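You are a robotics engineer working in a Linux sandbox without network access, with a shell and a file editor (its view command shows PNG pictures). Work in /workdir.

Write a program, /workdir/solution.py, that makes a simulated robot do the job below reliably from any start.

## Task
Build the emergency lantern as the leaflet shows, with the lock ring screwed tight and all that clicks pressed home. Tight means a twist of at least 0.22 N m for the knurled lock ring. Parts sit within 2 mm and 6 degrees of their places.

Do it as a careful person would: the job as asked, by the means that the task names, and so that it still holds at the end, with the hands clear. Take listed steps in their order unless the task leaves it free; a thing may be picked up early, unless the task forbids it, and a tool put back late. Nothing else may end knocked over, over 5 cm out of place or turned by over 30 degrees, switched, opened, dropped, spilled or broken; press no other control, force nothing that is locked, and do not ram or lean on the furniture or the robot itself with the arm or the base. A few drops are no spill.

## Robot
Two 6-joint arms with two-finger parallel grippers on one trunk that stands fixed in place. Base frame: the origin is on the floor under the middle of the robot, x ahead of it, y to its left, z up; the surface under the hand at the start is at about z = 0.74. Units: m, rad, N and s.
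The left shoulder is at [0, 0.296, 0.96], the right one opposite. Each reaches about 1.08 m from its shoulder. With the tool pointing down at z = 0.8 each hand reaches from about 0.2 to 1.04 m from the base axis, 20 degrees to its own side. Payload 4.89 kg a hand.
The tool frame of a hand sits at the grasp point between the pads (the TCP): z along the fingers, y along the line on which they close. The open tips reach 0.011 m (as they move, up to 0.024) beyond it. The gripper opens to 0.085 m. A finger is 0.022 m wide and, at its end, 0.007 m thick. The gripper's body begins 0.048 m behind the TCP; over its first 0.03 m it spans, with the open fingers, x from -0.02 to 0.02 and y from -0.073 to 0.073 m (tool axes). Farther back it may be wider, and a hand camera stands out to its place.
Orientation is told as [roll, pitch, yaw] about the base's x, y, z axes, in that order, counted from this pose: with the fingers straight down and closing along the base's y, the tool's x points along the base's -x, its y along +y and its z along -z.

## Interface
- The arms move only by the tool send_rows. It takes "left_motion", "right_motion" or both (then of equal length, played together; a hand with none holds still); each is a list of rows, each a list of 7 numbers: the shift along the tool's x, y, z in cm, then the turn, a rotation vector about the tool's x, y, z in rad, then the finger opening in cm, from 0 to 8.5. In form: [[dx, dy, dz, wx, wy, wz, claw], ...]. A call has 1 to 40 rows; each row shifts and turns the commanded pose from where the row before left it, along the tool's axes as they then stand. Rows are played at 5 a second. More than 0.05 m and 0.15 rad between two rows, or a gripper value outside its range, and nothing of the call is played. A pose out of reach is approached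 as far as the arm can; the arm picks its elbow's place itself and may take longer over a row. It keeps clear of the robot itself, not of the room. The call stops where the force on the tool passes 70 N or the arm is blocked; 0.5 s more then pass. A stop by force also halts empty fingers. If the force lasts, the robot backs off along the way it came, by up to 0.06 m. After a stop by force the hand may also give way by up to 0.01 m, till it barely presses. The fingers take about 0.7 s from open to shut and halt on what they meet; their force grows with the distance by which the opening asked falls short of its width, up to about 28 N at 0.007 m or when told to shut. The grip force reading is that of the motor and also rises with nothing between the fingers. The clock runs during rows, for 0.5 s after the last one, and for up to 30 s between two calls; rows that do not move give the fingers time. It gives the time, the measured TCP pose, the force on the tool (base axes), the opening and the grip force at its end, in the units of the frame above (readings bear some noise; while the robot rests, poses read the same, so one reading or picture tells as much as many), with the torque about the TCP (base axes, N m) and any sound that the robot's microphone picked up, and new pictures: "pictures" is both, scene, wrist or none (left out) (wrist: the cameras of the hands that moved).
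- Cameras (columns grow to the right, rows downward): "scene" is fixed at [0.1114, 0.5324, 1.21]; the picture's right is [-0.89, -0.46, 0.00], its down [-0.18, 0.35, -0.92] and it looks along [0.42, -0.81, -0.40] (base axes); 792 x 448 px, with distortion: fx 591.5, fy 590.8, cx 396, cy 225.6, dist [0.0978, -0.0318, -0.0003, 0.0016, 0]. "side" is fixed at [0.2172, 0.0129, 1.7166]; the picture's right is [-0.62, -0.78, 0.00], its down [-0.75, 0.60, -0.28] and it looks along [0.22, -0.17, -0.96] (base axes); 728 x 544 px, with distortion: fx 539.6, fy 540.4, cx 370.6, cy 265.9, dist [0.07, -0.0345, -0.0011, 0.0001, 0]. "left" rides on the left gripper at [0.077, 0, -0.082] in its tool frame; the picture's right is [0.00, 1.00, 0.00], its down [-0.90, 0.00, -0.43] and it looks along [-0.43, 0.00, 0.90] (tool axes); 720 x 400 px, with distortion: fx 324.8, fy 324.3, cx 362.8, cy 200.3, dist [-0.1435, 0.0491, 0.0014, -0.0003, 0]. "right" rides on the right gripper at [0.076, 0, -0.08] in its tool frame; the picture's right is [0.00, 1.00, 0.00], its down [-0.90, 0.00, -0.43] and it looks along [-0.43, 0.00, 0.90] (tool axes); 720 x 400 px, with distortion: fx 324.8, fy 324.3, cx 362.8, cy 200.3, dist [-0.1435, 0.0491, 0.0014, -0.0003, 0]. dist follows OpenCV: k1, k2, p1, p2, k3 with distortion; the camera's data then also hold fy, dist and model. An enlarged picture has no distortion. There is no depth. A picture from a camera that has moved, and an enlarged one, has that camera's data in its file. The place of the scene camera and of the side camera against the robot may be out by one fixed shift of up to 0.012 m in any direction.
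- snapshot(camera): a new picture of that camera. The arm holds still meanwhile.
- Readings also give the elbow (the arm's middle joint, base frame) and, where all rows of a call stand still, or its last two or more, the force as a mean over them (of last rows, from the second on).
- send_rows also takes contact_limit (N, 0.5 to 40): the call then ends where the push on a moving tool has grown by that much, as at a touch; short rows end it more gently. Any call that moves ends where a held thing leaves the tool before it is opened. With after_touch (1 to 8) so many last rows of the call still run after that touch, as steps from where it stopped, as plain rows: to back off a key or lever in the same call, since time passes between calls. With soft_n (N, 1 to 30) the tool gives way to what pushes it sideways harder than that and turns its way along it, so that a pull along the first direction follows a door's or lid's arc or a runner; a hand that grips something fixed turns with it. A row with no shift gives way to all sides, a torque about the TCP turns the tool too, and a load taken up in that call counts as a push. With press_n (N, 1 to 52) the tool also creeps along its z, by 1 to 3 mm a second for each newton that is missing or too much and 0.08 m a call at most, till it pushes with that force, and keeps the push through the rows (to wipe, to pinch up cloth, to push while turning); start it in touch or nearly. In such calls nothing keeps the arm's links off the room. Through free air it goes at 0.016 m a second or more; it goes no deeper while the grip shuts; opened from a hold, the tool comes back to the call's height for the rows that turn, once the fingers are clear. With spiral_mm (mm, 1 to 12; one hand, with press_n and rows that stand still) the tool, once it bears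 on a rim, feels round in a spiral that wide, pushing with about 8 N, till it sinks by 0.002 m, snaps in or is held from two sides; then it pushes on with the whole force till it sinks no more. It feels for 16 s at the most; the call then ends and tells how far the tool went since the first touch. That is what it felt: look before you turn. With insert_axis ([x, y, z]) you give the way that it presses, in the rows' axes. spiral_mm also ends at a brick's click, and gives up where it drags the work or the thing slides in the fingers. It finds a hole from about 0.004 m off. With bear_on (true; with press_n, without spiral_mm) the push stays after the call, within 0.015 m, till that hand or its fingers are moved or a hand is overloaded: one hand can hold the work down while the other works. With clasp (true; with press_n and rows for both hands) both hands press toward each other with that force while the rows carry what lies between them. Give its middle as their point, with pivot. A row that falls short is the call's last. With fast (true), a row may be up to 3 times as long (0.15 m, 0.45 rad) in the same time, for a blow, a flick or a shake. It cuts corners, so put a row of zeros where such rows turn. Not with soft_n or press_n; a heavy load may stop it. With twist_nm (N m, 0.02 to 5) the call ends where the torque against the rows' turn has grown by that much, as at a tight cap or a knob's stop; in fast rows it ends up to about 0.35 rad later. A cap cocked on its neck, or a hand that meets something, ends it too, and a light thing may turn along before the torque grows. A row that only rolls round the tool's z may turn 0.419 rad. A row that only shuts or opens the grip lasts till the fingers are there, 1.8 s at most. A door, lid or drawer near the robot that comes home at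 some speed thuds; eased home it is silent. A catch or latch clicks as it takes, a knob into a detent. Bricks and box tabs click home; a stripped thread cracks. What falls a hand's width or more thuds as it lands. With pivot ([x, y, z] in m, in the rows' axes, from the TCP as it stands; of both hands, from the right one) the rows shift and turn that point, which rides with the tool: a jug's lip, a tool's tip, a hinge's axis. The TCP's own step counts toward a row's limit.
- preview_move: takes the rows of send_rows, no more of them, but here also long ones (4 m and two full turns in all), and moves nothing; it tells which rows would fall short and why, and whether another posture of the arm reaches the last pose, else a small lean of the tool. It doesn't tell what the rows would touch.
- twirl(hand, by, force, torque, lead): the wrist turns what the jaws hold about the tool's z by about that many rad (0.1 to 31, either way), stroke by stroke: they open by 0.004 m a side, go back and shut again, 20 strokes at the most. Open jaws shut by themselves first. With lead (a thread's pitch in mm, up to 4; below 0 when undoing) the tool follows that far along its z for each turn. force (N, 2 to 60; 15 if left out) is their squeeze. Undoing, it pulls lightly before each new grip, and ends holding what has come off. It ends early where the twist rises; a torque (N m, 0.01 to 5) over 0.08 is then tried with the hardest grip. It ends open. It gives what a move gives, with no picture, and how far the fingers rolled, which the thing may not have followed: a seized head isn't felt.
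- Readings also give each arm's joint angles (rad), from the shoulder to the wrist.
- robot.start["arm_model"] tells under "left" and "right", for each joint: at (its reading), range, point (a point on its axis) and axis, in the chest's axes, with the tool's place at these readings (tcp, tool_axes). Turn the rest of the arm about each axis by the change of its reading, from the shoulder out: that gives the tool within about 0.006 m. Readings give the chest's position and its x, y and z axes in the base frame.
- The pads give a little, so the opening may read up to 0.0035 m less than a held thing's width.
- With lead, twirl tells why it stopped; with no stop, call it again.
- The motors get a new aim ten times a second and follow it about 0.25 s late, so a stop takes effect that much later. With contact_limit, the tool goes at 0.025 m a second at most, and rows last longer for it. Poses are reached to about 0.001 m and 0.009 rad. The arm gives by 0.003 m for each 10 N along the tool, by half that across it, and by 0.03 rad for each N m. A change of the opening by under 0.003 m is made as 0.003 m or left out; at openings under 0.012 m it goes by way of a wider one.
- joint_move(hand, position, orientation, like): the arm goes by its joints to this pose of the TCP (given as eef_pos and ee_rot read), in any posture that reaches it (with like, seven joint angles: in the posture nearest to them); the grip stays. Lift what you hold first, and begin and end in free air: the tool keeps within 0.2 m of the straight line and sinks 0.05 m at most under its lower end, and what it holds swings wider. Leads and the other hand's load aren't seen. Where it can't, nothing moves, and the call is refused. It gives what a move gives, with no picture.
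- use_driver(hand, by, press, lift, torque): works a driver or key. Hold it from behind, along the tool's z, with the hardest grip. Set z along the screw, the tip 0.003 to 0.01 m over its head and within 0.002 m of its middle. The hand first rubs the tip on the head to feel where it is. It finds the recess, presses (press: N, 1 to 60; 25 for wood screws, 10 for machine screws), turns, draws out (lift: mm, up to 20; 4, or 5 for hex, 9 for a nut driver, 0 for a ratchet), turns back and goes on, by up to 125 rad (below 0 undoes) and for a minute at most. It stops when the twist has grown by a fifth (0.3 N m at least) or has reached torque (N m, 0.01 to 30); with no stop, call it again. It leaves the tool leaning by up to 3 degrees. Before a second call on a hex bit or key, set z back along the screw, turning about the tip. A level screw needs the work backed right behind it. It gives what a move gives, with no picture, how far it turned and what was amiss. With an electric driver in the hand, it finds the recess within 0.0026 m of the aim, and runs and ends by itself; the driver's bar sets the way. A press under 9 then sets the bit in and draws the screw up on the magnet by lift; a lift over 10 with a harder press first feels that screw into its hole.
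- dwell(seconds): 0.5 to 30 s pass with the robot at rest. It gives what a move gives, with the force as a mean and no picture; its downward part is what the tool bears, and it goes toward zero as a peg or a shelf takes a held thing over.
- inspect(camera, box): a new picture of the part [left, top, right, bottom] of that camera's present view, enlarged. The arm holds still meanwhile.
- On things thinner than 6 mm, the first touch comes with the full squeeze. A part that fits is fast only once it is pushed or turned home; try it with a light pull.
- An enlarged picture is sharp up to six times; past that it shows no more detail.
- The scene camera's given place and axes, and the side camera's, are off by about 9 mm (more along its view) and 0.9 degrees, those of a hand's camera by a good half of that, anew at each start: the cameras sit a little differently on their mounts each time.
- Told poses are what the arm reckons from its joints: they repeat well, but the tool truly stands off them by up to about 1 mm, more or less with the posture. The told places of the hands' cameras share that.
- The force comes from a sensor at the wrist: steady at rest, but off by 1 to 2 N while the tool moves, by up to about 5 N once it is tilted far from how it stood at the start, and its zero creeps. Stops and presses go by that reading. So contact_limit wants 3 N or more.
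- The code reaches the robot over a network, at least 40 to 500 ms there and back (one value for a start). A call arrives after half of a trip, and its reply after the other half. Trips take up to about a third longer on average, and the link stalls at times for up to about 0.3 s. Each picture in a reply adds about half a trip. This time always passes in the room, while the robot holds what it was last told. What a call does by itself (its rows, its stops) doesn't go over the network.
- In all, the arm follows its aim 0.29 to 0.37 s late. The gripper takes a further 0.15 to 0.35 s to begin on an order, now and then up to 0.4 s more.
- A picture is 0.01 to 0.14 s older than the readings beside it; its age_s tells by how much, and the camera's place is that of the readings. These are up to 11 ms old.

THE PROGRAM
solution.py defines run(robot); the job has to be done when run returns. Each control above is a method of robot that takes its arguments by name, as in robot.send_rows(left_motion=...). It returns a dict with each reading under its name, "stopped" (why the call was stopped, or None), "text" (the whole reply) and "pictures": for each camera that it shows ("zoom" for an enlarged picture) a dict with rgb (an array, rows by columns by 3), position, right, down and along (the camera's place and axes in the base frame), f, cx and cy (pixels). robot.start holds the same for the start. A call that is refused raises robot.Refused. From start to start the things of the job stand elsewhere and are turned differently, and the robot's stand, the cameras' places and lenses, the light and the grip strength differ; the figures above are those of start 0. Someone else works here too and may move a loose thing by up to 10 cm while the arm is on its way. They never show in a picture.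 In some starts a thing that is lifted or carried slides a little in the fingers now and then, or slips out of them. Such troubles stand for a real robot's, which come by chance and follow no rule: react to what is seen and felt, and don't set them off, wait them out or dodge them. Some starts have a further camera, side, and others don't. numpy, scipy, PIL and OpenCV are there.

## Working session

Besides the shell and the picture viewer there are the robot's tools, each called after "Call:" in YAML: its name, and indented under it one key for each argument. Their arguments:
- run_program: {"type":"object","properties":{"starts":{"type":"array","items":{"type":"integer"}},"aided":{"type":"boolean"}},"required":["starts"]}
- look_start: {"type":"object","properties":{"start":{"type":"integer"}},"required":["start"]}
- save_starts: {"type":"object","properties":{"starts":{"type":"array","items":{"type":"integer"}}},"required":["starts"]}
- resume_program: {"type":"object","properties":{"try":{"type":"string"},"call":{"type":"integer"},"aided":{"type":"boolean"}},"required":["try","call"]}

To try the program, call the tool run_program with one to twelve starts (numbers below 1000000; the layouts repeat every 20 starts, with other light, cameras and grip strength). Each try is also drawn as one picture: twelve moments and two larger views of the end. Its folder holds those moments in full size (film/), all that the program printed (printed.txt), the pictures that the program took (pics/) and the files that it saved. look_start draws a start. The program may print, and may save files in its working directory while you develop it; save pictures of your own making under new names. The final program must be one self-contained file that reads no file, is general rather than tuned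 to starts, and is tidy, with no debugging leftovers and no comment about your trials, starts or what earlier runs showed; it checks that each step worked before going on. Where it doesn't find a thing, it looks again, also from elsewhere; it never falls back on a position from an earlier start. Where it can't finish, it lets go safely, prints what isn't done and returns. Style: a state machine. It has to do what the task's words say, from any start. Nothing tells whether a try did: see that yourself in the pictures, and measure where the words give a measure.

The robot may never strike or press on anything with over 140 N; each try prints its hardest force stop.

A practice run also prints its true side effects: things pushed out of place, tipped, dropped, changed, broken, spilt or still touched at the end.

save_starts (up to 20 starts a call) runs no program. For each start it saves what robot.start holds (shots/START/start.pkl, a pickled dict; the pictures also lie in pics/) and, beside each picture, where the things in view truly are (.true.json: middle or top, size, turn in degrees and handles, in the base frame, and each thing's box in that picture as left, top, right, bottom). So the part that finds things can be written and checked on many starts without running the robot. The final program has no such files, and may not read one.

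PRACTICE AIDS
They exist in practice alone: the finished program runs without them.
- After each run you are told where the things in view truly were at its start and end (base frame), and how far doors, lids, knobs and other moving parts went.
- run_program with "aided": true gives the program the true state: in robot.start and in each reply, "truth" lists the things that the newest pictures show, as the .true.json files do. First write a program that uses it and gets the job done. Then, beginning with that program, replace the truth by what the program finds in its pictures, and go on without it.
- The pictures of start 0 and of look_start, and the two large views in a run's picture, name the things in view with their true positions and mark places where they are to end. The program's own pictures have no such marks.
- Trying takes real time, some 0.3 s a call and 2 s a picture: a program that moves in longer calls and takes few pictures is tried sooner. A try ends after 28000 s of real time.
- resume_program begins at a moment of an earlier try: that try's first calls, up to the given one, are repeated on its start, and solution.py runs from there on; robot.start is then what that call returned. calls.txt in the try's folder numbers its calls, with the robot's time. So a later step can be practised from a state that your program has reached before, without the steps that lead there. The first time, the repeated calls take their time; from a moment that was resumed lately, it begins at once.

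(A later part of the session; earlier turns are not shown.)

Call:
run_program:
  starts: [104,105,106,107,108,109,110,111,112,113,114,115]
  aided: true

```text
start 104: the program ran to its end; ended at 34 s after 31 calls; force stops 0; side effects: none; picture: runs/007_start104/film.png
truly, at the start (base frame, m): lantern chassis middle [0.654, -0.235, 0.755], turned 13.0 degrees; blue battery block middle [0.698, 0.087, 0.764], turned 146.0 degrees; red driver card middle [0.59, -0.06, 0.767], turned -91.0 degrees; rocker switch panel middle [0.509, 0.05, 0.762], turned -91.0 degrees; charging jack panel middle [0.634, 0.09, 0.762], turned -113.0 degrees; finned diode block middle [0.46, -0.533, 0.756], turned 13.0 degrees; lamp reflector middle [0.57, -0.377, 0.755], turned -90.0 degrees; white diffuser dome middle [0.511, -0.454, 0.773], turned 15.0 degrees; lantern relay middle [0.478, -0.133, 0.758], turned -4.0 degrees; slotted lantern shell middle [0.696, -0.064, 0.775], turned 32.0 degrees; lantern deck middle [0.66, -0.457, 0.762], turned -90.0 degrees; knurled lock ring middle [0.584, -0.56, 0.752], turned -95.0 degrees; orange dimmer knob middle [0.723, -0.567, 0.753], turned 105.0 degrees; yellow lantern fuse middle [0.489, -0.581, 0.746], turned -74.0 degrees; lantern handle middle [0.725, -0.457, 0.794], turned -90.0 degrees; lantern body parts board middle [0.603, -0.016, 0.75], turned -91.0 degrees
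truly, at the end (base frame, m): lantern chassis middle [0.654, -0.235, 0.755], turned 13.0 degrees; blue battery block middle [0.698, 0.087, 0.764], turned 146.0 degrees; red driver card middle [0.59, -0.06, 0.767], turned -91.0 degrees; rocker switch panel middle [0.509, 0.05, 0.762], turned -91.0 degrees; charging jack panel middle [0.634, 0.09, 0.762], turned -113.0 degrees; finned diode block middle [0.46, -0.533, 0.756], turned 13.0 degrees; lamp reflector middle [0.57, -0.377, 0.755], turned -90.0 degrees; white diffuser dome middle [0.511, -0.454, 0.773], turned 15.0 degrees; lantern relay middle [0.478, -0.133, 0.758], turned -4.0 degrees; slotted lantern shell middle [0.696, -0.064, 0.775], turned 32.0 degrees; lantern deck middle [0.66, -0.457, 0.762], turned -90.0 degrees; knurled lock ring middle [0.584, -0.56, 0.752], turned -95.0 degrees; orange dimmer knob middle [0.723, -0.567, 0.753], turned 105.0 degrees; yellow lantern fuse middle [0.489, -0.581, 0.746], turned -74.0 degrees; lantern handle middle [0.725, -0.457, 0.794], turned -90.0 degrees; lantern body parts board middle [0.603, -0.016, 0.75], turned -91.0 degrees

start 105: the program ran to its end; ended at 33 s after 31 calls; force stops 0; side effects: none; picture: runs/007_start105/film.png
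truly, at the start (base frame, m): lantern chassis middle [0.498, -0.139, 0.755], turned -45.0 degrees; blue battery block middle [0.495, 0.132, 0.764], turned -90.0 degrees; red driver card middle [0.492, 0.032, 0.767], turned -90.0 degrees; rocker switch panel middle [0.411, 0.142, 0.762], turned -90.0 degrees; charging jack panel middle [0.422, 0.039, 0.762], turned 31.0 degrees; finned diode block middle [0.382, -0.237, 0.757], turned -5.0 degrees; lamp reflector middle [0.44, -0.275, 0.755], turned 101.0 degrees; white diffuser dome middle [0.597, -0.48, 0.772], turned -65.0 degrees; lantern relay middle [0.612, -0.046, 0.757], turned -25.0 degrees; slotted lantern shell middle [0.605, 0.078, 0.775], turned -7.0 degrees; lantern deck middle [0.56, -0.357, 0.762], turned -90.0 degrees; knurled lock ring middle [0.466, -0.384, 0.752], turned -69.0 degrees; orange dimmer knob middle [0.397, -0.357, 0.753], turned -90.0 degrees; yellow lantern fuse middle [0.527, -0.478, 0.746], turned -86.0 degrees; lantern handle middle [0.625, -0.357, 0.794], turned -90.0 degrees; lantern body parts board middle [0.505, 0.077, 0.75], turned -90.0 degrees
truly, at the end (base frame, m): lantern chassis middle [0.498, -0.139, 0.755], turned -45.0 degrees; blue battery block middle [0.495, 0.132, 0.764], turned -90.0 degrees; red driver card middle [0.492, 0.032, 0.767], turned -90.0 degrees; rocker switch panel middle [0.411, 0.142, 0.762], turned -90.0 degrees; charging jack panel middle [0.422, 0.039, 0.762], turned 31.0 degrees; finned diode block middle [0.382, -0.237, 0.757], turned -5.0 degrees; lamp reflector middle [0.44, -0.275, 0.755], turned 101.0 degrees; white diffuser dome middle [0.597, -0.48, 0.772], turned -65.0 degrees; lantern relay middle [0.612, -0.046, 0.757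], turned -25.0 degrees; slotted lantern shell middle [0.605, 0.078, 0.775], turned -7.0 degrees; lantern deck middle [0.56, -0.357, 0.762], turned -90.0 degrees; knurled lock ring middle [0.466, -0.384, 0.752], turned -69.0 degrees; orange dimmer knob middle [0.397, -0.357, 0.753], turned -90.0 degrees; yellow lantern fuse middle [0.527, -0.478, 0.746], turned -86.0 degrees; lantern handle middle [0.625, -0.357, 0.794], turned -90.0 degrees; lantern body parts board middle [0.505, 0.077, 0.75], turned -90.0 degrees

start 106: the program ran to its end; ended at 41 s after 31 calls; force stops 0; side effects: none; picture: runs/007_start106/film.png
truly, at the start (base frame, m): lantern chassis middle [0.738, -0.155, 0.755], turned -23.0 degrees; blue battery block middle [0.695, 0.132, 0.764], turned -90.0 degrees; red driver card middle [0.692, 0.032, 0.767], turned -90.0 degrees; rocker switch panel middle [0.644, 0.164, 0.762], turned 115.0 degrees; charging jack panel middle [0.611, 0.072, 0.762], turned -90.0 degrees; finned diode block middle [0.561, -0.254, 0.756], turned -28.0 degrees; lamp reflector middle [0.812, -0.248, 0.755], turned 77.0 degrees; white diffuser dome middle [0.67, -0.349, 0.773], turned -90.0 degrees; lantern relay middle [0.696, 0.207, 0.754], turned -7.0 degrees; slotted lantern shell middle [0.785, 0.124, 0.775], turned -76.0 degrees; lantern deck middle [0.76, -0.357, 0.762], turned -90.0 degrees; knurled lock ring middle [0.739, -0.494, 0.75], turned -176.0 degrees; orange dimmer knob middle [0.627, -0.481, 0.747], turned 55.0 degrees; yellow lantern fuse middle [0.683, -0.443, 0.75], turned -145.0 degrees; lantern handle middle [0.825, -0.357, 0.794], turned -90.0 degrees; lantern body parts board middle [0.705, 0.077, 0.75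], turned -90.0 degrees
truly, at the end (base frame, m): lantern chassis middle [0.738, -0.155, 0.755], turned -23.0 degrees; blue battery block middle [0.695, 0.132, 0.764], turned -90.0 degrees; red driver card middle [0.692, 0.032, 0.767], turned -90.0 degrees; rocker switch panel middle [0.644, 0.164, 0.762], turned 115.0 degrees; charging jack panel middle [0.611, 0.072, 0.762], turned -90.0 degrees; finned diode block middle [0.561, -0.254, 0.756], turned -28.0 degrees; lamp reflector middle [0.812, -0.248, 0.755], turned 77.0 degrees; white diffuser dome middle [0.67, -0.349, 0.773], turned -90.0 degrees; lantern relay middle [0.696, 0.207, 0.754], turned -7.0 degrees; slotted lantern shell middle [0.785, 0.124, 0.775], turned -76.0 degrees; lantern deck middle [0.76, -0.357, 0.762], turned -90.0 degrees; knurled lock ring middle [0.739, -0.494, 0.75], turned -176.0 degrees; orange dimmer knob middle [0.627, -0.481, 0.747], turned 55.0 degrees; yellow lantern fuse middle [0.683, -0.443, 0.75], turned -145.0 degrees; lantern handle middle [0.825, -0.357, 0.794], turned -90.0 degrees; lantern body parts board middle [0.705, 0.077, 0.75], turned -90.0 degrees

start 107: the program ran to its end; ended at 37 s after 31 calls; force stops 0; side effects: none; picture: runs/007_start107/film.png
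truly, at the start (base frame, m): lantern chassis middle [0.761, -0.149, 0.755], turned -160.0 degrees; blue battery block middle [0.632, 0.037, 0.764], turned -173.0 degrees; red driver card middle [0.69, 0.033, 0.767], turned -90.0 degrees; rocker switch panel middle [0.606, 0.186, 0.762], turned -28.0 degrees; charging jack panel middle [0.707, 0.188, 0.762], turned -171.0 degrees; finned diode block middle [0.557, -0.292, 0.756], turned -12.0 degrees; lamp reflector middle [0.65, -0.248, 0.755], turned -110.0 degrees; white diffuser dome middle [0.653, -0.332, 0.773], turned 146.0 degrees; lantern relay middle [0.591, -0.024, 0.758], turned 26.0 degrees; slotted lantern shell middle [0.851, 0.119, 0.773], turned -94.0 degrees; lantern deck middle [0.76, -0.357, 0.762], turned -90.0 degrees; knurled lock ring middle [0.608, -0.479, 0.751], turned 34.0 degrees; orange dimmer knob middle [0.597, -0.357, 0.753], turned -90.0 degrees; yellow lantern fuse middle [0.729, -0.451, 0.75], turned 52.0 degrees; lantern handle middle [0.825, -0.357, 0.794], turned -90.0 degrees; lantern body parts board middle [0.703, 0.078, 0.75], turned -90.0 degrees
truly, at the end (base frame, m): lantern chassis middle [0.761, -0.149, 0.755], turned -160.0 degrees; blue battery block middle [0.632, 0.037, 0.764], turned -173.0 degrees; red driver card middle [0.69, 0.033, 0.767], turned -90.0 degrees; rocker switch panel middle [0.606, 0.186, 0.762], turned -28.0 degrees; charging jack panel middle [0.707, 0.188, 0.762], turned -171.0 degrees; finned diode block middle [0.557, -0.292, 0.756], turned -12.0 degrees; lamp reflector middle [0.65, -0.248, 0.755], turned -110.0 degrees; white diffuser dome middle [0.653, -0.332, 0.773], turned 146.0 degrees; lantern relay middle [0.591, -0.024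, 0.758], turned 26.0 degrees; slotted lantern shell middle [0.851, 0.119, 0.773], turned -94.0 degrees; lantern deck middle [0.76, -0.357, 0.762], turned -90.0 degrees; knurled lock ring middle [0.608, -0.479, 0.751], turned 34.0 degrees; orange dimmer knob middle [0.597, -0.357, 0.753], turned -90.0 degrees; yellow lantern fuse middle [0.729, -0.451, 0.75], turned 52.0 degrees; lantern handle middle [0.825, -0.357, 0.794], turned -90.0 degrees; lantern body parts board middle [0.703, 0.078, 0.75], turned -90.0 degrees

start 108: the program ran to its end; ended at 39 s after 31 calls; force stops 0; side effects: none; picture: runs/007_start108/film.png
truly, at the start (base frame, m): lantern chassis middle [0.666, -0.144, 0.755], turned -85.0 degrees; blue battery block middle [0.648, 0.16, 0.764], turned 71.0 degrees; red driver card middle [0.642, 0.032, 0.767], turned -90.0 degrees; rocker switch panel middle [0.594, 0.126, 0.762], turned 15.0 degrees; charging jack panel middle [0.695, 0.18, 0.762], turned 56.0 degrees; finned diode block middle [0.531, -0.296, 0.759], turned -169.0 degrees; lamp reflector middle [0.62, -0.277, 0.755], turned -90.0 degrees; white diffuser dome middle [0.644, -0.338, 0.773], turned -89.0 degrees; lantern relay middle [0.512, -0.032, 0.756], turned -127.0 degrees; slotted lantern shell middle [0.729, 0.043, 0.775], turned 113.0 degrees; lantern deck middle [0.71, -0.357, 0.762], turned -90.0 degrees; knurled lock ring middle [0.641, -0.492, 0.75], turned -162.0 degrees; orange dimmer knob middle [0.609, -0.396, 0.753], turned 8.0 degrees; yellow lantern fuse middle [0.733, -0.463, 0.75], turned -67.0 degrees; lantern handle middle [0.775, -0.357, 0.794], turned -90.0 degrees; lantern lamp parts board middle [0.655, -0.357, 0.75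], turned -90.0 degrees
truly, at the end (base frame, m): lantern chassis middle [0.666, -0.144, 0.755], turned -85.0 degrees; blue battery block middle [0.648, 0.16, 0.764], turned 71.0 degrees; red driver card middle [0.642, 0.032, 0.767], turned -90.0 degrees; rocker switch panel middle [0.594, 0.126, 0.762], turned 15.0 degrees; charging jack panel middle [0.695, 0.18, 0.762], turned 56.0 degrees; finned diode block middle [0.531, -0.296, 0.759], turned -169.0 degrees; lamp reflector middle [0.62, -0.277, 0.755], turned -90.0 degrees; white diffuser dome middle [0.644, -0.338, 0.773], turned -89.0 degrees; lantern relay middle [0.512, -0.032, 0.756], turned -127.0 degrees; slotted lantern shell middle [0.729, 0.043, 0.775], turned 113.0 degrees; lantern deck middle [0.71, -0.357, 0.762], turned -90.0 degrees; knurled lock ring middle [0.641, -0.492, 0.75], turned -162.0 degrees; orange dimmer knob middle [0.609, -0.396, 0.753], turned 8.0 degrees; yellow lantern fuse middle [0.733, -0.463, 0.75], turned -67.0 degrees; lantern handle middle [0.775, -0.357, 0.794], turned -90.0 degrees; lantern body parts board middle [0.655, 0.077, 0.75], turned -90.0 degrees

start 109: the program ran to its end; ended at 38 s after 31 calls; force stops 0; side effects: none; picture: runs/007_start109/film.png
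truly, at the start (base frame, m): lantern chassis middle [0.66, -0.1, 0.755], turned -11.0 degrees; blue battery block middle [0.552, 0.197, 0.764], turned 164.0 degrees; red driver card middle [0.592, 0.056, 0.767], turned -84.0 degrees; rocker switch panel middle [0.547, 0.122, 0.762], turned -107.0 degrees; charging jack panel middle [0.508, 0.087, 0.762], turned -84.0 degrees; finned diode block middle [0.467, -0.246, 0.756], turned -99.0 degrees; lamp reflector middle [0.477, -0.462, 0.755], turned 90.0 degrees; white diffuser dome middle [0.571, -0.348, 0.773], turned -94.0 degrees; lantern relay middle [0.47, 0.027, 0.758], turned -24.0 degrees; slotted lantern shell middle [0.736, 0.033, 0.774], turned -82.0 degrees; lantern deck middle [0.66, -0.362, 0.762], turned -94.0 degrees; knurled lock ring middle [0.645, -0.473, 0.752], turned -9.0 degrees; orange dimmer knob middle [0.525, -0.3, 0.753], turned 50.0 degrees; yellow lantern fuse middle [0.593, -0.303, 0.75], turned -64.0 degrees; lantern handle middle [0.725, -0.367, 0.794], turned -94.0 degrees; lantern lamp parts board middle [0.605, -0.358, 0.75], turned -94.0 degrees
truly, at the end (base frame, m): lantern chassis middle [0.66, -0.1, 0.755], turned -11.0 degrees; blue battery block middle [0.552, 0.197, 0.764], turned 164.0 degrees; red driver card middle [0.592, 0.056, 0.767], turned -84.0 degrees; rocker switch panel middle [0.547, 0.122, 0.762], turned -107.0 degrees; charging jack panel middle [0.508, 0.087, 0.762], turned -84.0 degrees; finned diode block middle [0.467, -0.246, 0.756], turned -99.0 degrees; lamp reflector middle [0.477, -0.462, 0.755], turned 90.0 degrees; white diffuser dome middle [0.571, -0.348, 0.773], turned -94.0 degrees; lantern relay middle [0.47, 0.027, 0.758], turned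 -24.0 degrees; slotted lantern shell middle [0.736, 0.033, 0.774], turned -82.0 degrees; lantern deck middle [0.66, -0.362, 0.762], turned -94.0 degrees; knurled lock ring middle [0.645, -0.473, 0.752], turned -9.0 degrees; orange dimmer knob middle [0.525, -0.3, 0.753], turned 50.0 degrees; yellow lantern fuse middle [0.593, -0.303, 0.75], turned -64.0 degrees; lantern handle middle [0.725, -0.367, 0.794], turned -94.0 degrees; lantern body parts board middle [0.6, 0.102, 0.75], turned -84.0 degrees

start 110: the program ran to its end; ended at 37 s after 31 calls; force stops 0; side effects: none; picture: runs/007_start110/film.png
truly, at the start (base frame, m): lantern chassis middle [0.615, -0.189, 0.755], turned 48.0 degrees; blue battery block middle [0.582, 0.102, 0.764], turned -58.0 degrees; red driver card middle [0.594, -0.023, 0.767], turned -90.0 degrees; rocker switch panel middle [0.527, 0.108, 0.762], turned 163.0 degrees; charging jack panel middle [0.536, 0.023, 0.762], turned 45.0 degrees; finned diode block middle [0.521, -0.341, 0.759], turned -20.0 degrees; lamp reflector middle [0.484, -0.281, 0.753], turned 104.0 degrees; white diffuser dome middle [0.592, -0.348, 0.773], turned 172.0 degrees; lantern relay middle [0.488, 0.003, 0.758], turned -149.0 degrees; slotted lantern shell middle [0.706, -0.017, 0.775], turned 119.0 degrees; lantern deck middle [0.66, -0.407, 0.762], turned -90.0 degrees; knurled lock ring middle [0.598, -0.537, 0.75], turned 121.0 degrees; orange dimmer knob middle [0.598, -0.437, 0.753], turned 120.0 degrees; yellow lantern fuse middle [0.532, -0.447, 0.75], turned -106.0 degrees; lantern handle middle [0.725, -0.407, 0.794], turned -90.0 degrees; lantern lamp parts board middle [0.605, -0.407, 0.75], turned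 -90.0 degrees
truly, at the end (base frame, m): lantern chassis middle [0.615, -0.189, 0.755], turned 48.0 degrees; blue battery block middle [0.582, 0.102, 0.764], turned -58.0 degrees; red driver card middle [0.594, -0.023, 0.767], turned -90.0 degrees; rocker switch panel middle [0.527, 0.108, 0.762], turned 163.0 degrees; charging jack panel middle [0.536, 0.023, 0.762], turned 45.0 degrees; finned diode block middle [0.521, -0.341, 0.759], turned -20.0 degrees; lamp reflector middle [0.484, -0.281, 0.753], turned 104.0 degrees; white diffuser dome middle [0.592, -0.348, 0.773], turned 172.0 degrees; lantern relay middle [0.488, 0.003, 0.758], turned -149.0 degrees; slotted lantern shell middle [0.706, -0.017, 0.775], turned 119.0 degrees; lantern deck middle [0.66, -0.407, 0.762], turned -90.0 degrees; knurled lock ring middle [0.598, -0.537, 0.75], turned 121.0 degrees; orange dimmer knob middle [0.598, -0.437, 0.753], turned 120.0 degrees; yellow lantern fuse middle [0.532, -0.447, 0.75], turned -106.0 degrees; lantern handle middle [0.725, -0.407, 0.794], turned -90.0 degrees; lantern body parts board middle [0.607, 0.022, 0.75], turned -90.0 degrees

start 111: the program ran to its end; ended at 39 s after 31 calls; force stops 0; side effects: none; picture: runs/007_start111/film.png
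truly, at the start (base frame, m): lantern chassis middle [0.655, -0.166, 0.755], turned -7.0 degrees; blue battery block middle [0.668, 0.134, 0.764], turned 22.0 degrees; red driver card middle [0.592, -0.018, 0.767], turned -90.0 degrees; rocker switch panel middle [0.54, 0.078, 0.762], turned 141.0 degrees; charging jack panel middle [0.6, 0.157, 0.749], turned 126.0 degrees; finned diode block middle [0.489, -0.294, 0.759], turned 6.0 degrees; lamp reflector middle [0.57, -0.327, 0.755], turned -90.0 degrees; white diffuser dome middle [0.582, -0.397, 0.773], turned 37.0 degrees; lantern relay middle [0.511, -0.098, 0.757], turned 19.0 degrees; slotted lantern shell middle [0.691, -0.029, 0.775], turned -24.0 degrees; lantern deck middle [0.66, -0.407, 0.762], turned -90.0 degrees; knurled lock ring middle [0.509, -0.538, 0.75], turned 108.0 degrees; orange dimmer knob middle [0.515, -0.44, 0.753], turned -141.0 degrees; yellow lantern fuse middle [0.584, -0.542, 0.744], turned 14.0 degrees; lantern handle middle [0.725, -0.407, 0.794], turned -90.0 degrees; lantern body parts board middle [0.605, 0.027, 0.75], turned -90.0 degrees
truly, at the end (base frame, m): lantern chassis middle [0.655, -0.166, 0.755], turned -7.0 degrees; blue battery block middle [0.668, 0.134, 0.764], turned 22.0 degrees; red driver card middle [0.592, -0.018, 0.767], turned -90.0 degrees; rocker switch panel middle [0.54, 0.078, 0.762], turned 141.0 degrees; charging jack panel middle [0.6, 0.157, 0.749], turned 126.0 degrees; finned diode block middle [0.489, -0.294, 0.759], turned 6.0 degrees; lamp reflector middle [0.57, -0.327, 0.755], turned -90.0 degrees; white diffuser dome middle [0.582, -0.397, 0.773], turned 37.0 degrees; lantern relay middle [0.511, -0.098, 0.757], turned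 19.0 degrees; slotted lantern shell middle [0.691, -0.029, 0.775], turned -24.0 degrees; lantern deck middle [0.66, -0.407, 0.762], turned -90.0 degrees; knurled lock ring middle [0.509, -0.538, 0.75], turned 108.0 degrees; orange dimmer knob middle [0.515, -0.44, 0.753], turned -141.0 degrees; yellow lantern fuse middle [0.584, -0.542, 0.744], turned 14.0 degrees; lantern handle middle [0.725, -0.407, 0.794], turned -90.0 degrees; lantern body parts board middle [0.605, 0.027, 0.75], turned -90.0 degrees

start 112: the program ran to its end; ended at 47 s after 31 calls; force stops 0; side effects: none; picture: runs/007_start112/film.png
truly, at the start (base frame, m): lantern chassis middle [0.808, -0.14, 0.755], turned -98.0 degrees; blue battery block middle [0.861, 0.027, 0.764], turned -129.0 degrees; red driver card middle [0.792, 0.032, 0.767], turned -90.0 degrees; rocker switch panel middle [0.741, 0.187, 0.762], turned -53.0 degrees; charging jack panel middle [0.798, 0.138, 0.762], turned 141.0 degrees; finned diode block middle [0.707, -0.257, 0.759], turned 13.0 degrees; lamp reflector middle [0.77, -0.277, 0.755], turned -90.0 degrees; white diffuser dome middle [0.77, -0.349, 0.773], turned -90.0 degrees; lantern relay middle [0.689, -0.031, 0.758], turned 72.0 degrees; slotted lantern shell middle [0.894, 0.145, 0.775], turned -73.0 degrees; lantern deck middle [0.86, -0.357, 0.762], turned -90.0 degrees; knurled lock ring middle [0.806, -0.475, 0.752], turned 176.0 degrees; orange dimmer knob middle [0.697, -0.357, 0.753], turned -90.0 degrees; yellow lantern fuse middle [0.87, -0.473, 0.75], turned -84.0 degrees; lantern handle middle [0.925, -0.357, 0.794], turned -90.0 degrees; lantern lamp parts board middle [0.805, -0.357, 0.75], turned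 -90.0 degrees
truly, at the end (base frame, m): lantern chassis middle [0.808, -0.14, 0.755], turned -98.0 degrees; blue battery block middle [0.861, 0.027, 0.764], turned -129.0 degrees; red driver card middle [0.792, 0.032, 0.767], turned -90.0 degrees; rocker switch panel middle [0.741, 0.187, 0.762], turned -53.0 degrees; charging jack panel middle [0.798, 0.138, 0.762], turned 141.0 degrees; finned diode block middle [0.707, -0.257, 0.759], turned 13.0 degrees; lamp reflector middle [0.77, -0.277, 0.755], turned -90.0 degrees; white diffuser dome middle [0.77, -0.349, 0.773], turned -90.0 degrees; lantern relay middle [0.689, -0.031, 0.758], turned 72.0 degrees; slotted lantern shell middle [0.894, 0.145, 0.775], turned -73.0 degrees; lantern deck middle [0.86, -0.357, 0.762], turned -90.0 degrees; knurled lock ring middle [0.806, -0.475, 0.752], turned 176.0 degrees; orange dimmer knob middle [0.697, -0.357, 0.753], turned -90.0 degrees; yellow lantern fuse middle [0.87, -0.473, 0.75], turned -84.0 degrees; lantern handle middle [0.925, -0.357, 0.794], turned -90.0 degrees; lantern body parts board middle [0.805, 0.077, 0.75], turned -90.0 degrees

start 113: the program ran to its end; ended at 43 s after 31 calls; force stops 0; side effects: none; picture: runs/007_start113/film.png
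truly, at the start (base frame, m): lantern chassis middle [0.611, -0.144, 0.755], turned -76.0 degrees; blue battery block middle [0.627, 0.171, 0.764], turned 170.0 degrees; red driver card middle [0.542, 0.032, 0.767], turned -90.0 degrees; rocker switch panel middle [0.501, 0.106, 0.762], turned -122.0 degrees; charging jack panel middle [0.593, 0.064, 0.762], turned 15.0 degrees; finned diode block middle [0.445, -0.257, 0.759], turned 79.0 degrees; lamp reflector middle [0.52, -0.277, 0.755], turned -90.0 degrees; white diffuser dome middle [0.52, -0.349, 0.773], turned -90.0 degrees; lantern relay middle [0.419, 0.184, 0.758], turned 32.0 degrees; slotted lantern shell middle [0.656, 0.0, 0.775], turned 174.0 degrees; lantern deck middle [0.61, -0.357, 0.762], turned -90.0 degrees; knurled lock ring middle [0.492, -0.473, 0.752], turned 157.0 degrees; orange dimmer knob middle [0.492, -0.41, 0.753], turned 2.0 degrees; yellow lantern fuse middle [0.649, -0.486, 0.747], turned -123.0 degrees; lantern handle middle [0.675, -0.357, 0.794], turned -90.0 degrees; lantern lamp parts board middle [0.555, -0.357, 0.75], turned -90.0 degrees
truly, at the end (base frame, m): lantern chassis middle [0.611, -0.144, 0.755], turned -76.0 degrees; blue battery block middle [0.627, 0.171, 0.764], turned 170.0 degrees; red driver card middle [0.542, 0.032, 0.767], turned -90.0 degrees; rocker switch panel middle [0.501, 0.106, 0.762], turned -122.0 degrees; charging jack panel middle [0.593, 0.064, 0.762], turned 15.0 degrees; finned diode block middle [0.445, -0.257, 0.759], turned 79.0 degrees; lamp reflector middle [0.52, -0.277, 0.755], turned -90.0 degrees; white diffuser dome middle [0.52, -0.349, 0.773], turned -90.0 degrees; lantern relay middle [0.419, 0.184, 0.758], turned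 32.0 degrees; slotted lantern shell middle [0.656, 0.0, 0.775], turned 174.0 degrees; lantern deck middle [0.61, -0.357, 0.762], turned -90.0 degrees; knurled lock ring middle [0.492, -0.473, 0.752], turned 157.0 degrees; orange dimmer knob middle [0.492, -0.41, 0.753], turned 2.0 degrees; yellow lantern fuse middle [0.649, -0.486, 0.747], turned -123.0 degrees; lantern handle middle [0.675, -0.357, 0.794], turned -90.0 degrees; lantern body parts board middle [0.555, 0.077, 0.75], turned -90.0 degrees

start 114: the program ran to its end; ended at 47 s after 31 calls; force stops 0; side effects: none; picture: runs/007_start114/film.png
truly, at the start (base frame, m): lantern chassis middle [0.608, -0.249, 0.755], turned 92.0 degrees; blue battery block middle [0.561, 0.096, 0.763], turned 129.0 degrees; red driver card middle [0.542, -0.07, 0.767], turned -89.0 degrees; rocker switch panel middle [0.473, 0.11, 0.748], turned 25.0 degrees; charging jack panel middle [0.559, -0.016, 0.762], turned -28.0 degrees; finned diode block middle [0.457, -0.386, 0.759], turned -95.0 degrees; lamp reflector middle [0.474, -0.332, 0.753], turned 167.0 degrees; white diffuser dome middle [0.539, -0.427, 0.773], turned 173.0 degrees; lantern relay middle [0.484, -0.129, 0.758], turned 158.0 degrees; slotted lantern shell middle [0.683, -0.087, 0.773], turned 86.0 degrees; lantern deck middle [0.614, -0.469, 0.762], turned -95.0 degrees; knurled lock ring middle [0.522, -0.56, 0.752], turned -109.0 degrees; orange dimmer knob middle [0.45, -0.489, 0.753], turned 63.0 degrees; yellow lantern fuse middle [0.446, -0.525, 0.764], turned -95.0 degrees; lantern handle middle [0.679, -0.474, 0.794], turned -95.0 degrees; lantern body parts board middle [0.554, -0.025, 0.75], turned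 -89.0 degrees
truly, at the end (base frame, m): lantern chassis middle [0.608, -0.249, 0.755], turned 92.0 degrees; blue battery block middle [0.561, 0.096, 0.763], turned 129.0 degrees; red driver card middle [0.542, -0.07, 0.767], turned -89.0 degrees; rocker switch panel middle [0.473, 0.11, 0.748], turned 25.0 degrees; charging jack panel middle [0.559, -0.016, 0.762], turned -28.0 degrees; finned diode block middle [0.457, -0.386, 0.759], turned -95.0 degrees; lamp reflector middle [0.474, -0.332, 0.753], turned 167.0 degrees; white diffuser dome middle [0.539, -0.427, 0.773], turned 173.0 degrees; lantern relay middle [0.484, -0.129, 0.758], turned 158.0 degrees; slotted lantern shell middle [0.683, -0.087, 0.773], turned 86.0 degrees; lantern deck middle [0.614, -0.469, 0.762], turned -95.0 degrees; knurled lock ring middle [0.522, -0.56, 0.752], turned -109.0 degrees; orange dimmer knob middle [0.45, -0.489, 0.753], turned 63.0 degrees; yellow lantern fuse middle [0.446, -0.525, 0.764], turned -95.0 degrees; lantern handle middle [0.679, -0.474, 0.794], turned -95.0 degrees; lantern body parts board middle [0.554, -0.025, 0.75], turned -89.0 degrees

start 115: the program ran to its end; ended at 39 s after 31 calls; force stops 0; side effects: none; picture: runs/007_start115/film.png
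truly, at the start (base frame, m): lantern chassis middle [0.567, -0.208, 0.755], turned 16.0 degrees; blue battery block middle [0.56, 0.087, 0.764], turned -108.0 degrees; red driver card middle [0.488, -0.066, 0.767], turned -85.0 degrees; rocker switch panel middle [0.43, 0.057, 0.762], turned 4.0 degrees; charging jack panel middle [0.372, 0.077, 0.762], turned 24.0 degrees; finned diode block middle [0.363, -0.548, 0.757], turned -32.0 degrees; lamp reflector middle [0.369, -0.33, 0.753], turned 176.0 degrees; white diffuser dome middle [0.478, -0.448, 0.773], turned 83.0 degrees; lantern relay middle [0.451, -0.096, 0.758], turned 104.0 degrees; slotted lantern shell middle [0.573, -0.055, 0.775], turned -54.0 degrees; lantern deck middle [0.56, -0.457, 0.762], turned -90.0 degrees; knurled lock ring middle [0.628, -0.573, 0.75], turned -177.0 degrees; orange dimmer knob middle [0.496, -0.549, 0.753], turned -135.0 degrees; yellow lantern fuse middle [0.367, -0.607, 0.744], turned 157.0 degrees; lantern handle middle [0.625, -0.457, 0.794], turned -90.0 degrees; lantern lamp parts board middle [0.505, -0.457, 0.75], turned -90.0 degrees
truly, at the end (base frame, m): lantern chassis middle [0.567, -0.208, 0.755], turned 16.0 degrees; blue battery block middle [0.56, 0.087, 0.764], turned -108.0 degrees; red driver card middle [0.488, -0.066, 0.767], turned -85.0 degrees; rocker switch panel middle [0.43, 0.057, 0.762], turned 4.0 degrees; charging jack panel middle [0.372, 0.077, 0.762], turned 24.0 degrees; finned diode block middle [0.363, -0.548, 0.757], turned -32.0 degrees; lamp reflector middle [0.369, -0.33, 0.753], turned 176.0 degrees; white diffuser dome middle [0.478, -0.448, 0.773], turned 83.0 degrees; lantern relay middle [0.451, -0.096, 0.758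], turned 104.0 degrees; slotted lantern shell middle [0.573, -0.055, 0.775], turned -54.0 degrees; lantern deck middle [0.56, -0.457, 0.762], turned -90.0 degrees; knurled lock ring middle [0.628, -0.573, 0.75], turned -177.0 degrees; orange dimmer knob middle [0.496, -0.549, 0.753], turned -135.0 degrees; yellow lantern fuse middle [0.367, -0.607, 0.744], turned 157.0 degrees; lantern handle middle [0.625, -0.457, 0.794], turned -90.0 degrees; lantern body parts board middle [0.497, -0.02, 0.75], turned -85.0 degrees
```

Call:
run_program:
  starts: [116,117,118,119]
  aided: true

```text
start 116: the program ran to its end; ended at 46 s after 31 calls; force stops 0; side effects: none; picture: runs/008_start116/film.png
truly, at the start (base frame, m): lantern chassis middle [0.761, -0.131, 0.755], turned -15.0 degrees; blue battery block middle [0.591, 0.169, 0.764], turned 67.0 degrees; red driver card middle [0.692, 0.032, 0.767], turned -90.0 degrees; rocker switch panel middle [0.642, 0.188, 0.762], turned -133.0 degrees; charging jack panel middle [0.635, 0.07, 0.762], turned -157.0 degrees; finned diode block middle [0.578, -0.303, 0.759], turned -54.0 degrees; lamp reflector middle [0.565, -0.231, 0.752], turned -119.0 degrees; white diffuser dome middle [0.682, -0.304, 0.773], turned 42.0 degrees; lantern relay middle [0.559, -0.039, 0.754], turned -74.0 degrees; slotted lantern shell middle [0.813, 0.109, 0.775], turned 49.0 degrees; lantern deck middle [0.76, -0.357, 0.762], turned -90.0 degrees; knurled lock ring middle [0.663, -0.49, 0.75], turned -128.0 degrees; orange dimmer knob middle [0.622, -0.415, 0.753], turned 13.0 degrees; yellow lantern fuse middle [0.685, -0.412, 0.75], turned 128.0 degrees; lantern handle middle [0.825, -0.357, 0.794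], turned -90.0 degrees; lantern body parts board middle [0.705, 0.077, 0.75], turned -90.0 degrees
truly, at the end (base frame, m): lantern chassis middle [0.761, -0.131, 0.755], turned -15.0 degrees; blue battery block middle [0.591, 0.169, 0.764], turned 67.0 degrees; red driver card middle [0.692, 0.032, 0.767], turned -90.0 degrees; rocker switch panel middle [0.642, 0.188, 0.762], turned -133.0 degrees; charging jack panel middle [0.635, 0.07, 0.762], turned -157.0 degrees; finned diode block middle [0.578, -0.303, 0.759], turned -54.0 degrees; lamp reflector middle [0.565, -0.231, 0.752], turned -119.0 degrees; white diffuser dome middle [0.682, -0.304, 0.773], turned 42.0 degrees; lantern relay middle [0.559, -0.039, 0.754], turned -74.0 degrees; slotted lantern shell middle [0.813, 0.109, 0.775], turned 49.0 degrees; lantern deck middle [0.76, -0.357, 0.762], turned -90.0 degrees; knurled lock ring middle [0.663, -0.49, 0.75], turned -128.0 degrees; orange dimmer knob middle [0.622, -0.415, 0.753], turned 13.0 degrees; yellow lantern fuse middle [0.685, -0.412, 0.75], turned 128.0 degrees; lantern handle middle [0.825, -0.357, 0.794], turned -90.0 degrees; lantern body parts board middle [0.705, 0.077, 0.75], turned -90.0 degrees

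start 117: the program ran to its end; ended at 35 s after 31 calls; force stops 0; side effects: none; picture: runs/008_start117/film.png
truly, at the start (base frame, m): lantern chassis middle [0.663, -0.244, 0.755], turned 180.0 degrees; blue battery block middle [0.666, 0.102, 0.762], turned 38.0 degrees; red driver card middle [0.642, -0.068, 0.767], turned -90.0 degrees; rocker switch panel middle [0.561, 0.042, 0.762], turned -90.0 degrees; charging jack panel middle [0.609, -0.024, 0.762], turned 73.0 degrees; finned diode block middle [0.557, -0.334, 0.757], turned 33.0 degrees; lamp reflector middle [0.62, -0.377, 0.755], turned -90.0 degrees; white diffuser dome middle [0.555, -0.595, 0.77], turned 95.0 degrees; lantern relay middle [0.602, -0.099, 0.758], turned -23.0 degrees; slotted lantern shell middle [0.757, -0.035, 0.775], turned 51.0 degrees; lantern deck middle [0.71, -0.457, 0.762], turned -90.0 degrees; knurled lock ring middle [0.558, -0.453, 0.752], turned -175.0 degrees; orange dimmer knob middle [0.615, -0.477, 0.753], turned -69.0 degrees; yellow lantern fuse middle [0.737, -0.559, 0.75], turned -132.0 degrees; lantern handle middle [0.775, -0.457, 0.794], turned -90.0 degrees; lantern lamp parts board middle [0.655, -0.457, 0.75], turned -90.0 degrees
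truly, at the end (base frame, m): lantern chassis middle [0.663, -0.244, 0.755], turned 180.0 degrees; blue battery block middle [0.666, 0.102, 0.762], turned 38.0 degrees; red driver card middle [0.642, -0.068, 0.767], turned -90.0 degrees; rocker switch panel middle [0.561, 0.042, 0.762], turned -90.0 degrees; charging jack panel middle [0.609, -0.024, 0.762], turned 73.0 degrees; finned diode block middle [0.557, -0.334, 0.757], turned 33.0 degrees; lamp reflector middle [0.62, -0.377, 0.755], turned -90.0 degrees; white diffuser dome middle [0.555, -0.595, 0.77], turned 95.0 degrees; lantern relay middle [0.602, -0.099, 0.758], turned -23.0 degrees; slotted lantern shell middle [0.757, -0.035, 0.775], turned 51.0 degrees; lantern deck middle [0.71, -0.457, 0.762], turned -90.0 degrees; knurled lock ring middle [0.558, -0.453, 0.752], turned -175.0 degrees; orange dimmer knob middle [0.615, -0.477, 0.753], turned -69.0 degrees; yellow lantern fuse middle [0.737, -0.559, 0.75], turned -132.0 degrees; lantern handle middle [0.775, -0.457, 0.794], turned -90.0 degrees; lantern body parts board middle [0.655, -0.023, 0.75], turned -90.0 degrees

start 118: the program ran to its end; ended at 36 s after 31 calls; force stops 0; side effects: none; picture: runs/008_start118/film.png
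truly, at the start (base frame, m): lantern chassis middle [0.805, -0.147, 0.755], turned 6.0 degrees; blue battery block middle [0.774, 0.189, 0.764], turned 4.0 degrees; red driver card middle [0.8, 0.051, 0.767], turned -77.0 degrees; rocker switch panel middle [0.721, 0.11, 0.762], turned -11.0 degrees; charging jack panel middle [0.753, 0.06, 0.762], turned 40.0 degrees; finned diode block middle [0.659, -0.288, 0.756], turned -177.0 degrees; lamp reflector middle [0.705, -0.23, 0.753], turned 16.0 degrees; white diffuser dome middle [0.697, -0.426, 0.773], turned 110.0 degrees; lantern relay middle [0.678, 0.015, 0.757], turned -110.0 degrees; slotted lantern shell middle [0.878, 0.133, 0.775], turned 13.0 degrees; lantern deck middle [0.86, -0.357, 0.762], turned -90.0 degrees; knurled lock ring middle [0.77, -0.433, 0.752], turned -90.0 degrees; orange dimmer knob middle [0.788, -0.323, 0.753], turned 80.0 degrees; yellow lantern fuse middle [0.869, -0.471, 0.75], turned -97.0 degrees; lantern handle middle [0.925, -0.357, 0.794], turned -90.0 degrees; lantern lamp parts board middle [0.805, -0.357, 0.75], turned -90.0 degrees
truly, at the end (base frame, m): lantern chassis middle [0.805, -0.147, 0.755], turned 6.0 degrees; blue battery block middle [0.774, 0.189, 0.764], turned 4.0 degrees; red driver card middle [0.8, 0.051, 0.767], turned -77.0 degrees; rocker switch panel middle [0.721, 0.11, 0.762], turned -11.0 degrees; charging jack panel middle [0.753, 0.06, 0.762], turned 40.0 degrees; finned diode block middle [0.659, -0.288, 0.756], turned -177.0 degrees; lamp reflector middle [0.705, -0.23, 0.753], turned 16.0 degrees; white diffuser dome middle [0.697, -0.426, 0.773], turned 110.0 degrees; lantern relay middle [0.678, 0.015, 0.757], turned -110.0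 degrees; slotted lantern shell middle [0.878, 0.133, 0.775], turned 13.0 degrees; lantern deck middle [0.86, -0.357, 0.762], turned -90.0 degrees; knurled lock ring middle [0.77, -0.433, 0.752], turned -90.0 degrees; orange dimmer knob middle [0.788, -0.323, 0.753], turned 80.0 degrees; yellow lantern fuse middle [0.869, -0.471, 0.75], turned -97.0 degrees; lantern handle middle [0.925, -0.357, 0.794], turned -90.0 degrees; lantern body parts board middle [0.803, 0.098, 0.75], turned -77.0 degrees

start 119: the program ran to its end; ended at 39 s after 31 calls; force stops 0; side effects: none; picture: runs/008_start119/film.png
truly, at the start (base frame, m): lantern chassis middle [0.597, -0.165, 0.755], turned -6.0 degrees; blue battery block middle [0.651, 0.2, 0.763], turned 76.0 degrees; red driver card middle [0.592, 0.032, 0.767], turned -90.0 degrees; rocker switch panel middle [0.511, 0.142, 0.762], turned -90.0 degrees; charging jack panel middle [0.555, 0.205, 0.759], turned 89.0 degrees; finned diode block middle [0.47, -0.238, 0.757], turned -82.0 degrees; lamp reflector middle [0.709, -0.244, 0.753], turned -127.0 degrees; white diffuser dome middle [0.566, -0.354, 0.773], turned -91.0 degrees; lantern relay middle [0.467, 0.086, 0.758], turned -146.0 degrees; slotted lantern shell middle [0.685, 0.077, 0.775], turned -90.0 degrees; lantern deck middle [0.656, -0.365, 0.762], turned -91.0 degrees; knurled lock ring middle [0.663, -0.493, 0.751], turned -82.0 degrees; orange dimmer knob middle [0.5, -0.473, 0.753], turned 59.0 degrees; yellow lantern fuse middle [0.491, -0.431, 0.764], turned -91.0 degrees; lantern handle middle [0.721, -0.366, 0.794], turned -91.0 degrees; lantern body parts board middle [0.605, 0.077, 0.75], turned -90.0 degrees
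truly, at the end (base frame, m): lantern chassis middle [0.597, -0.165, 0.755], turned -6.0 degrees; blue battery block middle [0.651, 0.2, 0.763], turned 76.0 degrees; red driver card middle [0.592, 0.032, 0.767], turned -90.0 degrees; rocker switch panel middle [0.511, 0.142, 0.762], turned -90.0 degrees; charging jack panel middle [0.555, 0.205, 0.759], turned 89.0 degrees; finned diode block middle [0.47, -0.238, 0.757], turned -82.0 degrees; lamp reflector middle [0.709, -0.244, 0.753], turned -127.0 degrees; white diffuser dome middle [0.566, -0.354, 0.773], turned -91.0 degrees; lantern relay middle [0.467, 0.086, 0.758], turned -146.0 degrees; slotted lantern shell middle [0.685, 0.077, 0.775], turned -90.0 degrees; lantern deck middle [0.656, -0.365, 0.762], turned -91.0 degrees; knurled lock ring middle [0.663, -0.493, 0.751], turned -82.0 degrees; orange dimmer knob middle [0.5, -0.473, 0.753], turned 59.0 degrees; yellow lantern fuse middle [0.491, -0.431, 0.764], turned -91.0 degrees; lantern handle middle [0.721, -0.366, 0.794], turned -91.0 degrees; lantern body parts board middle [0.605, 0.077, 0.75], turned -90.0 degrees
```

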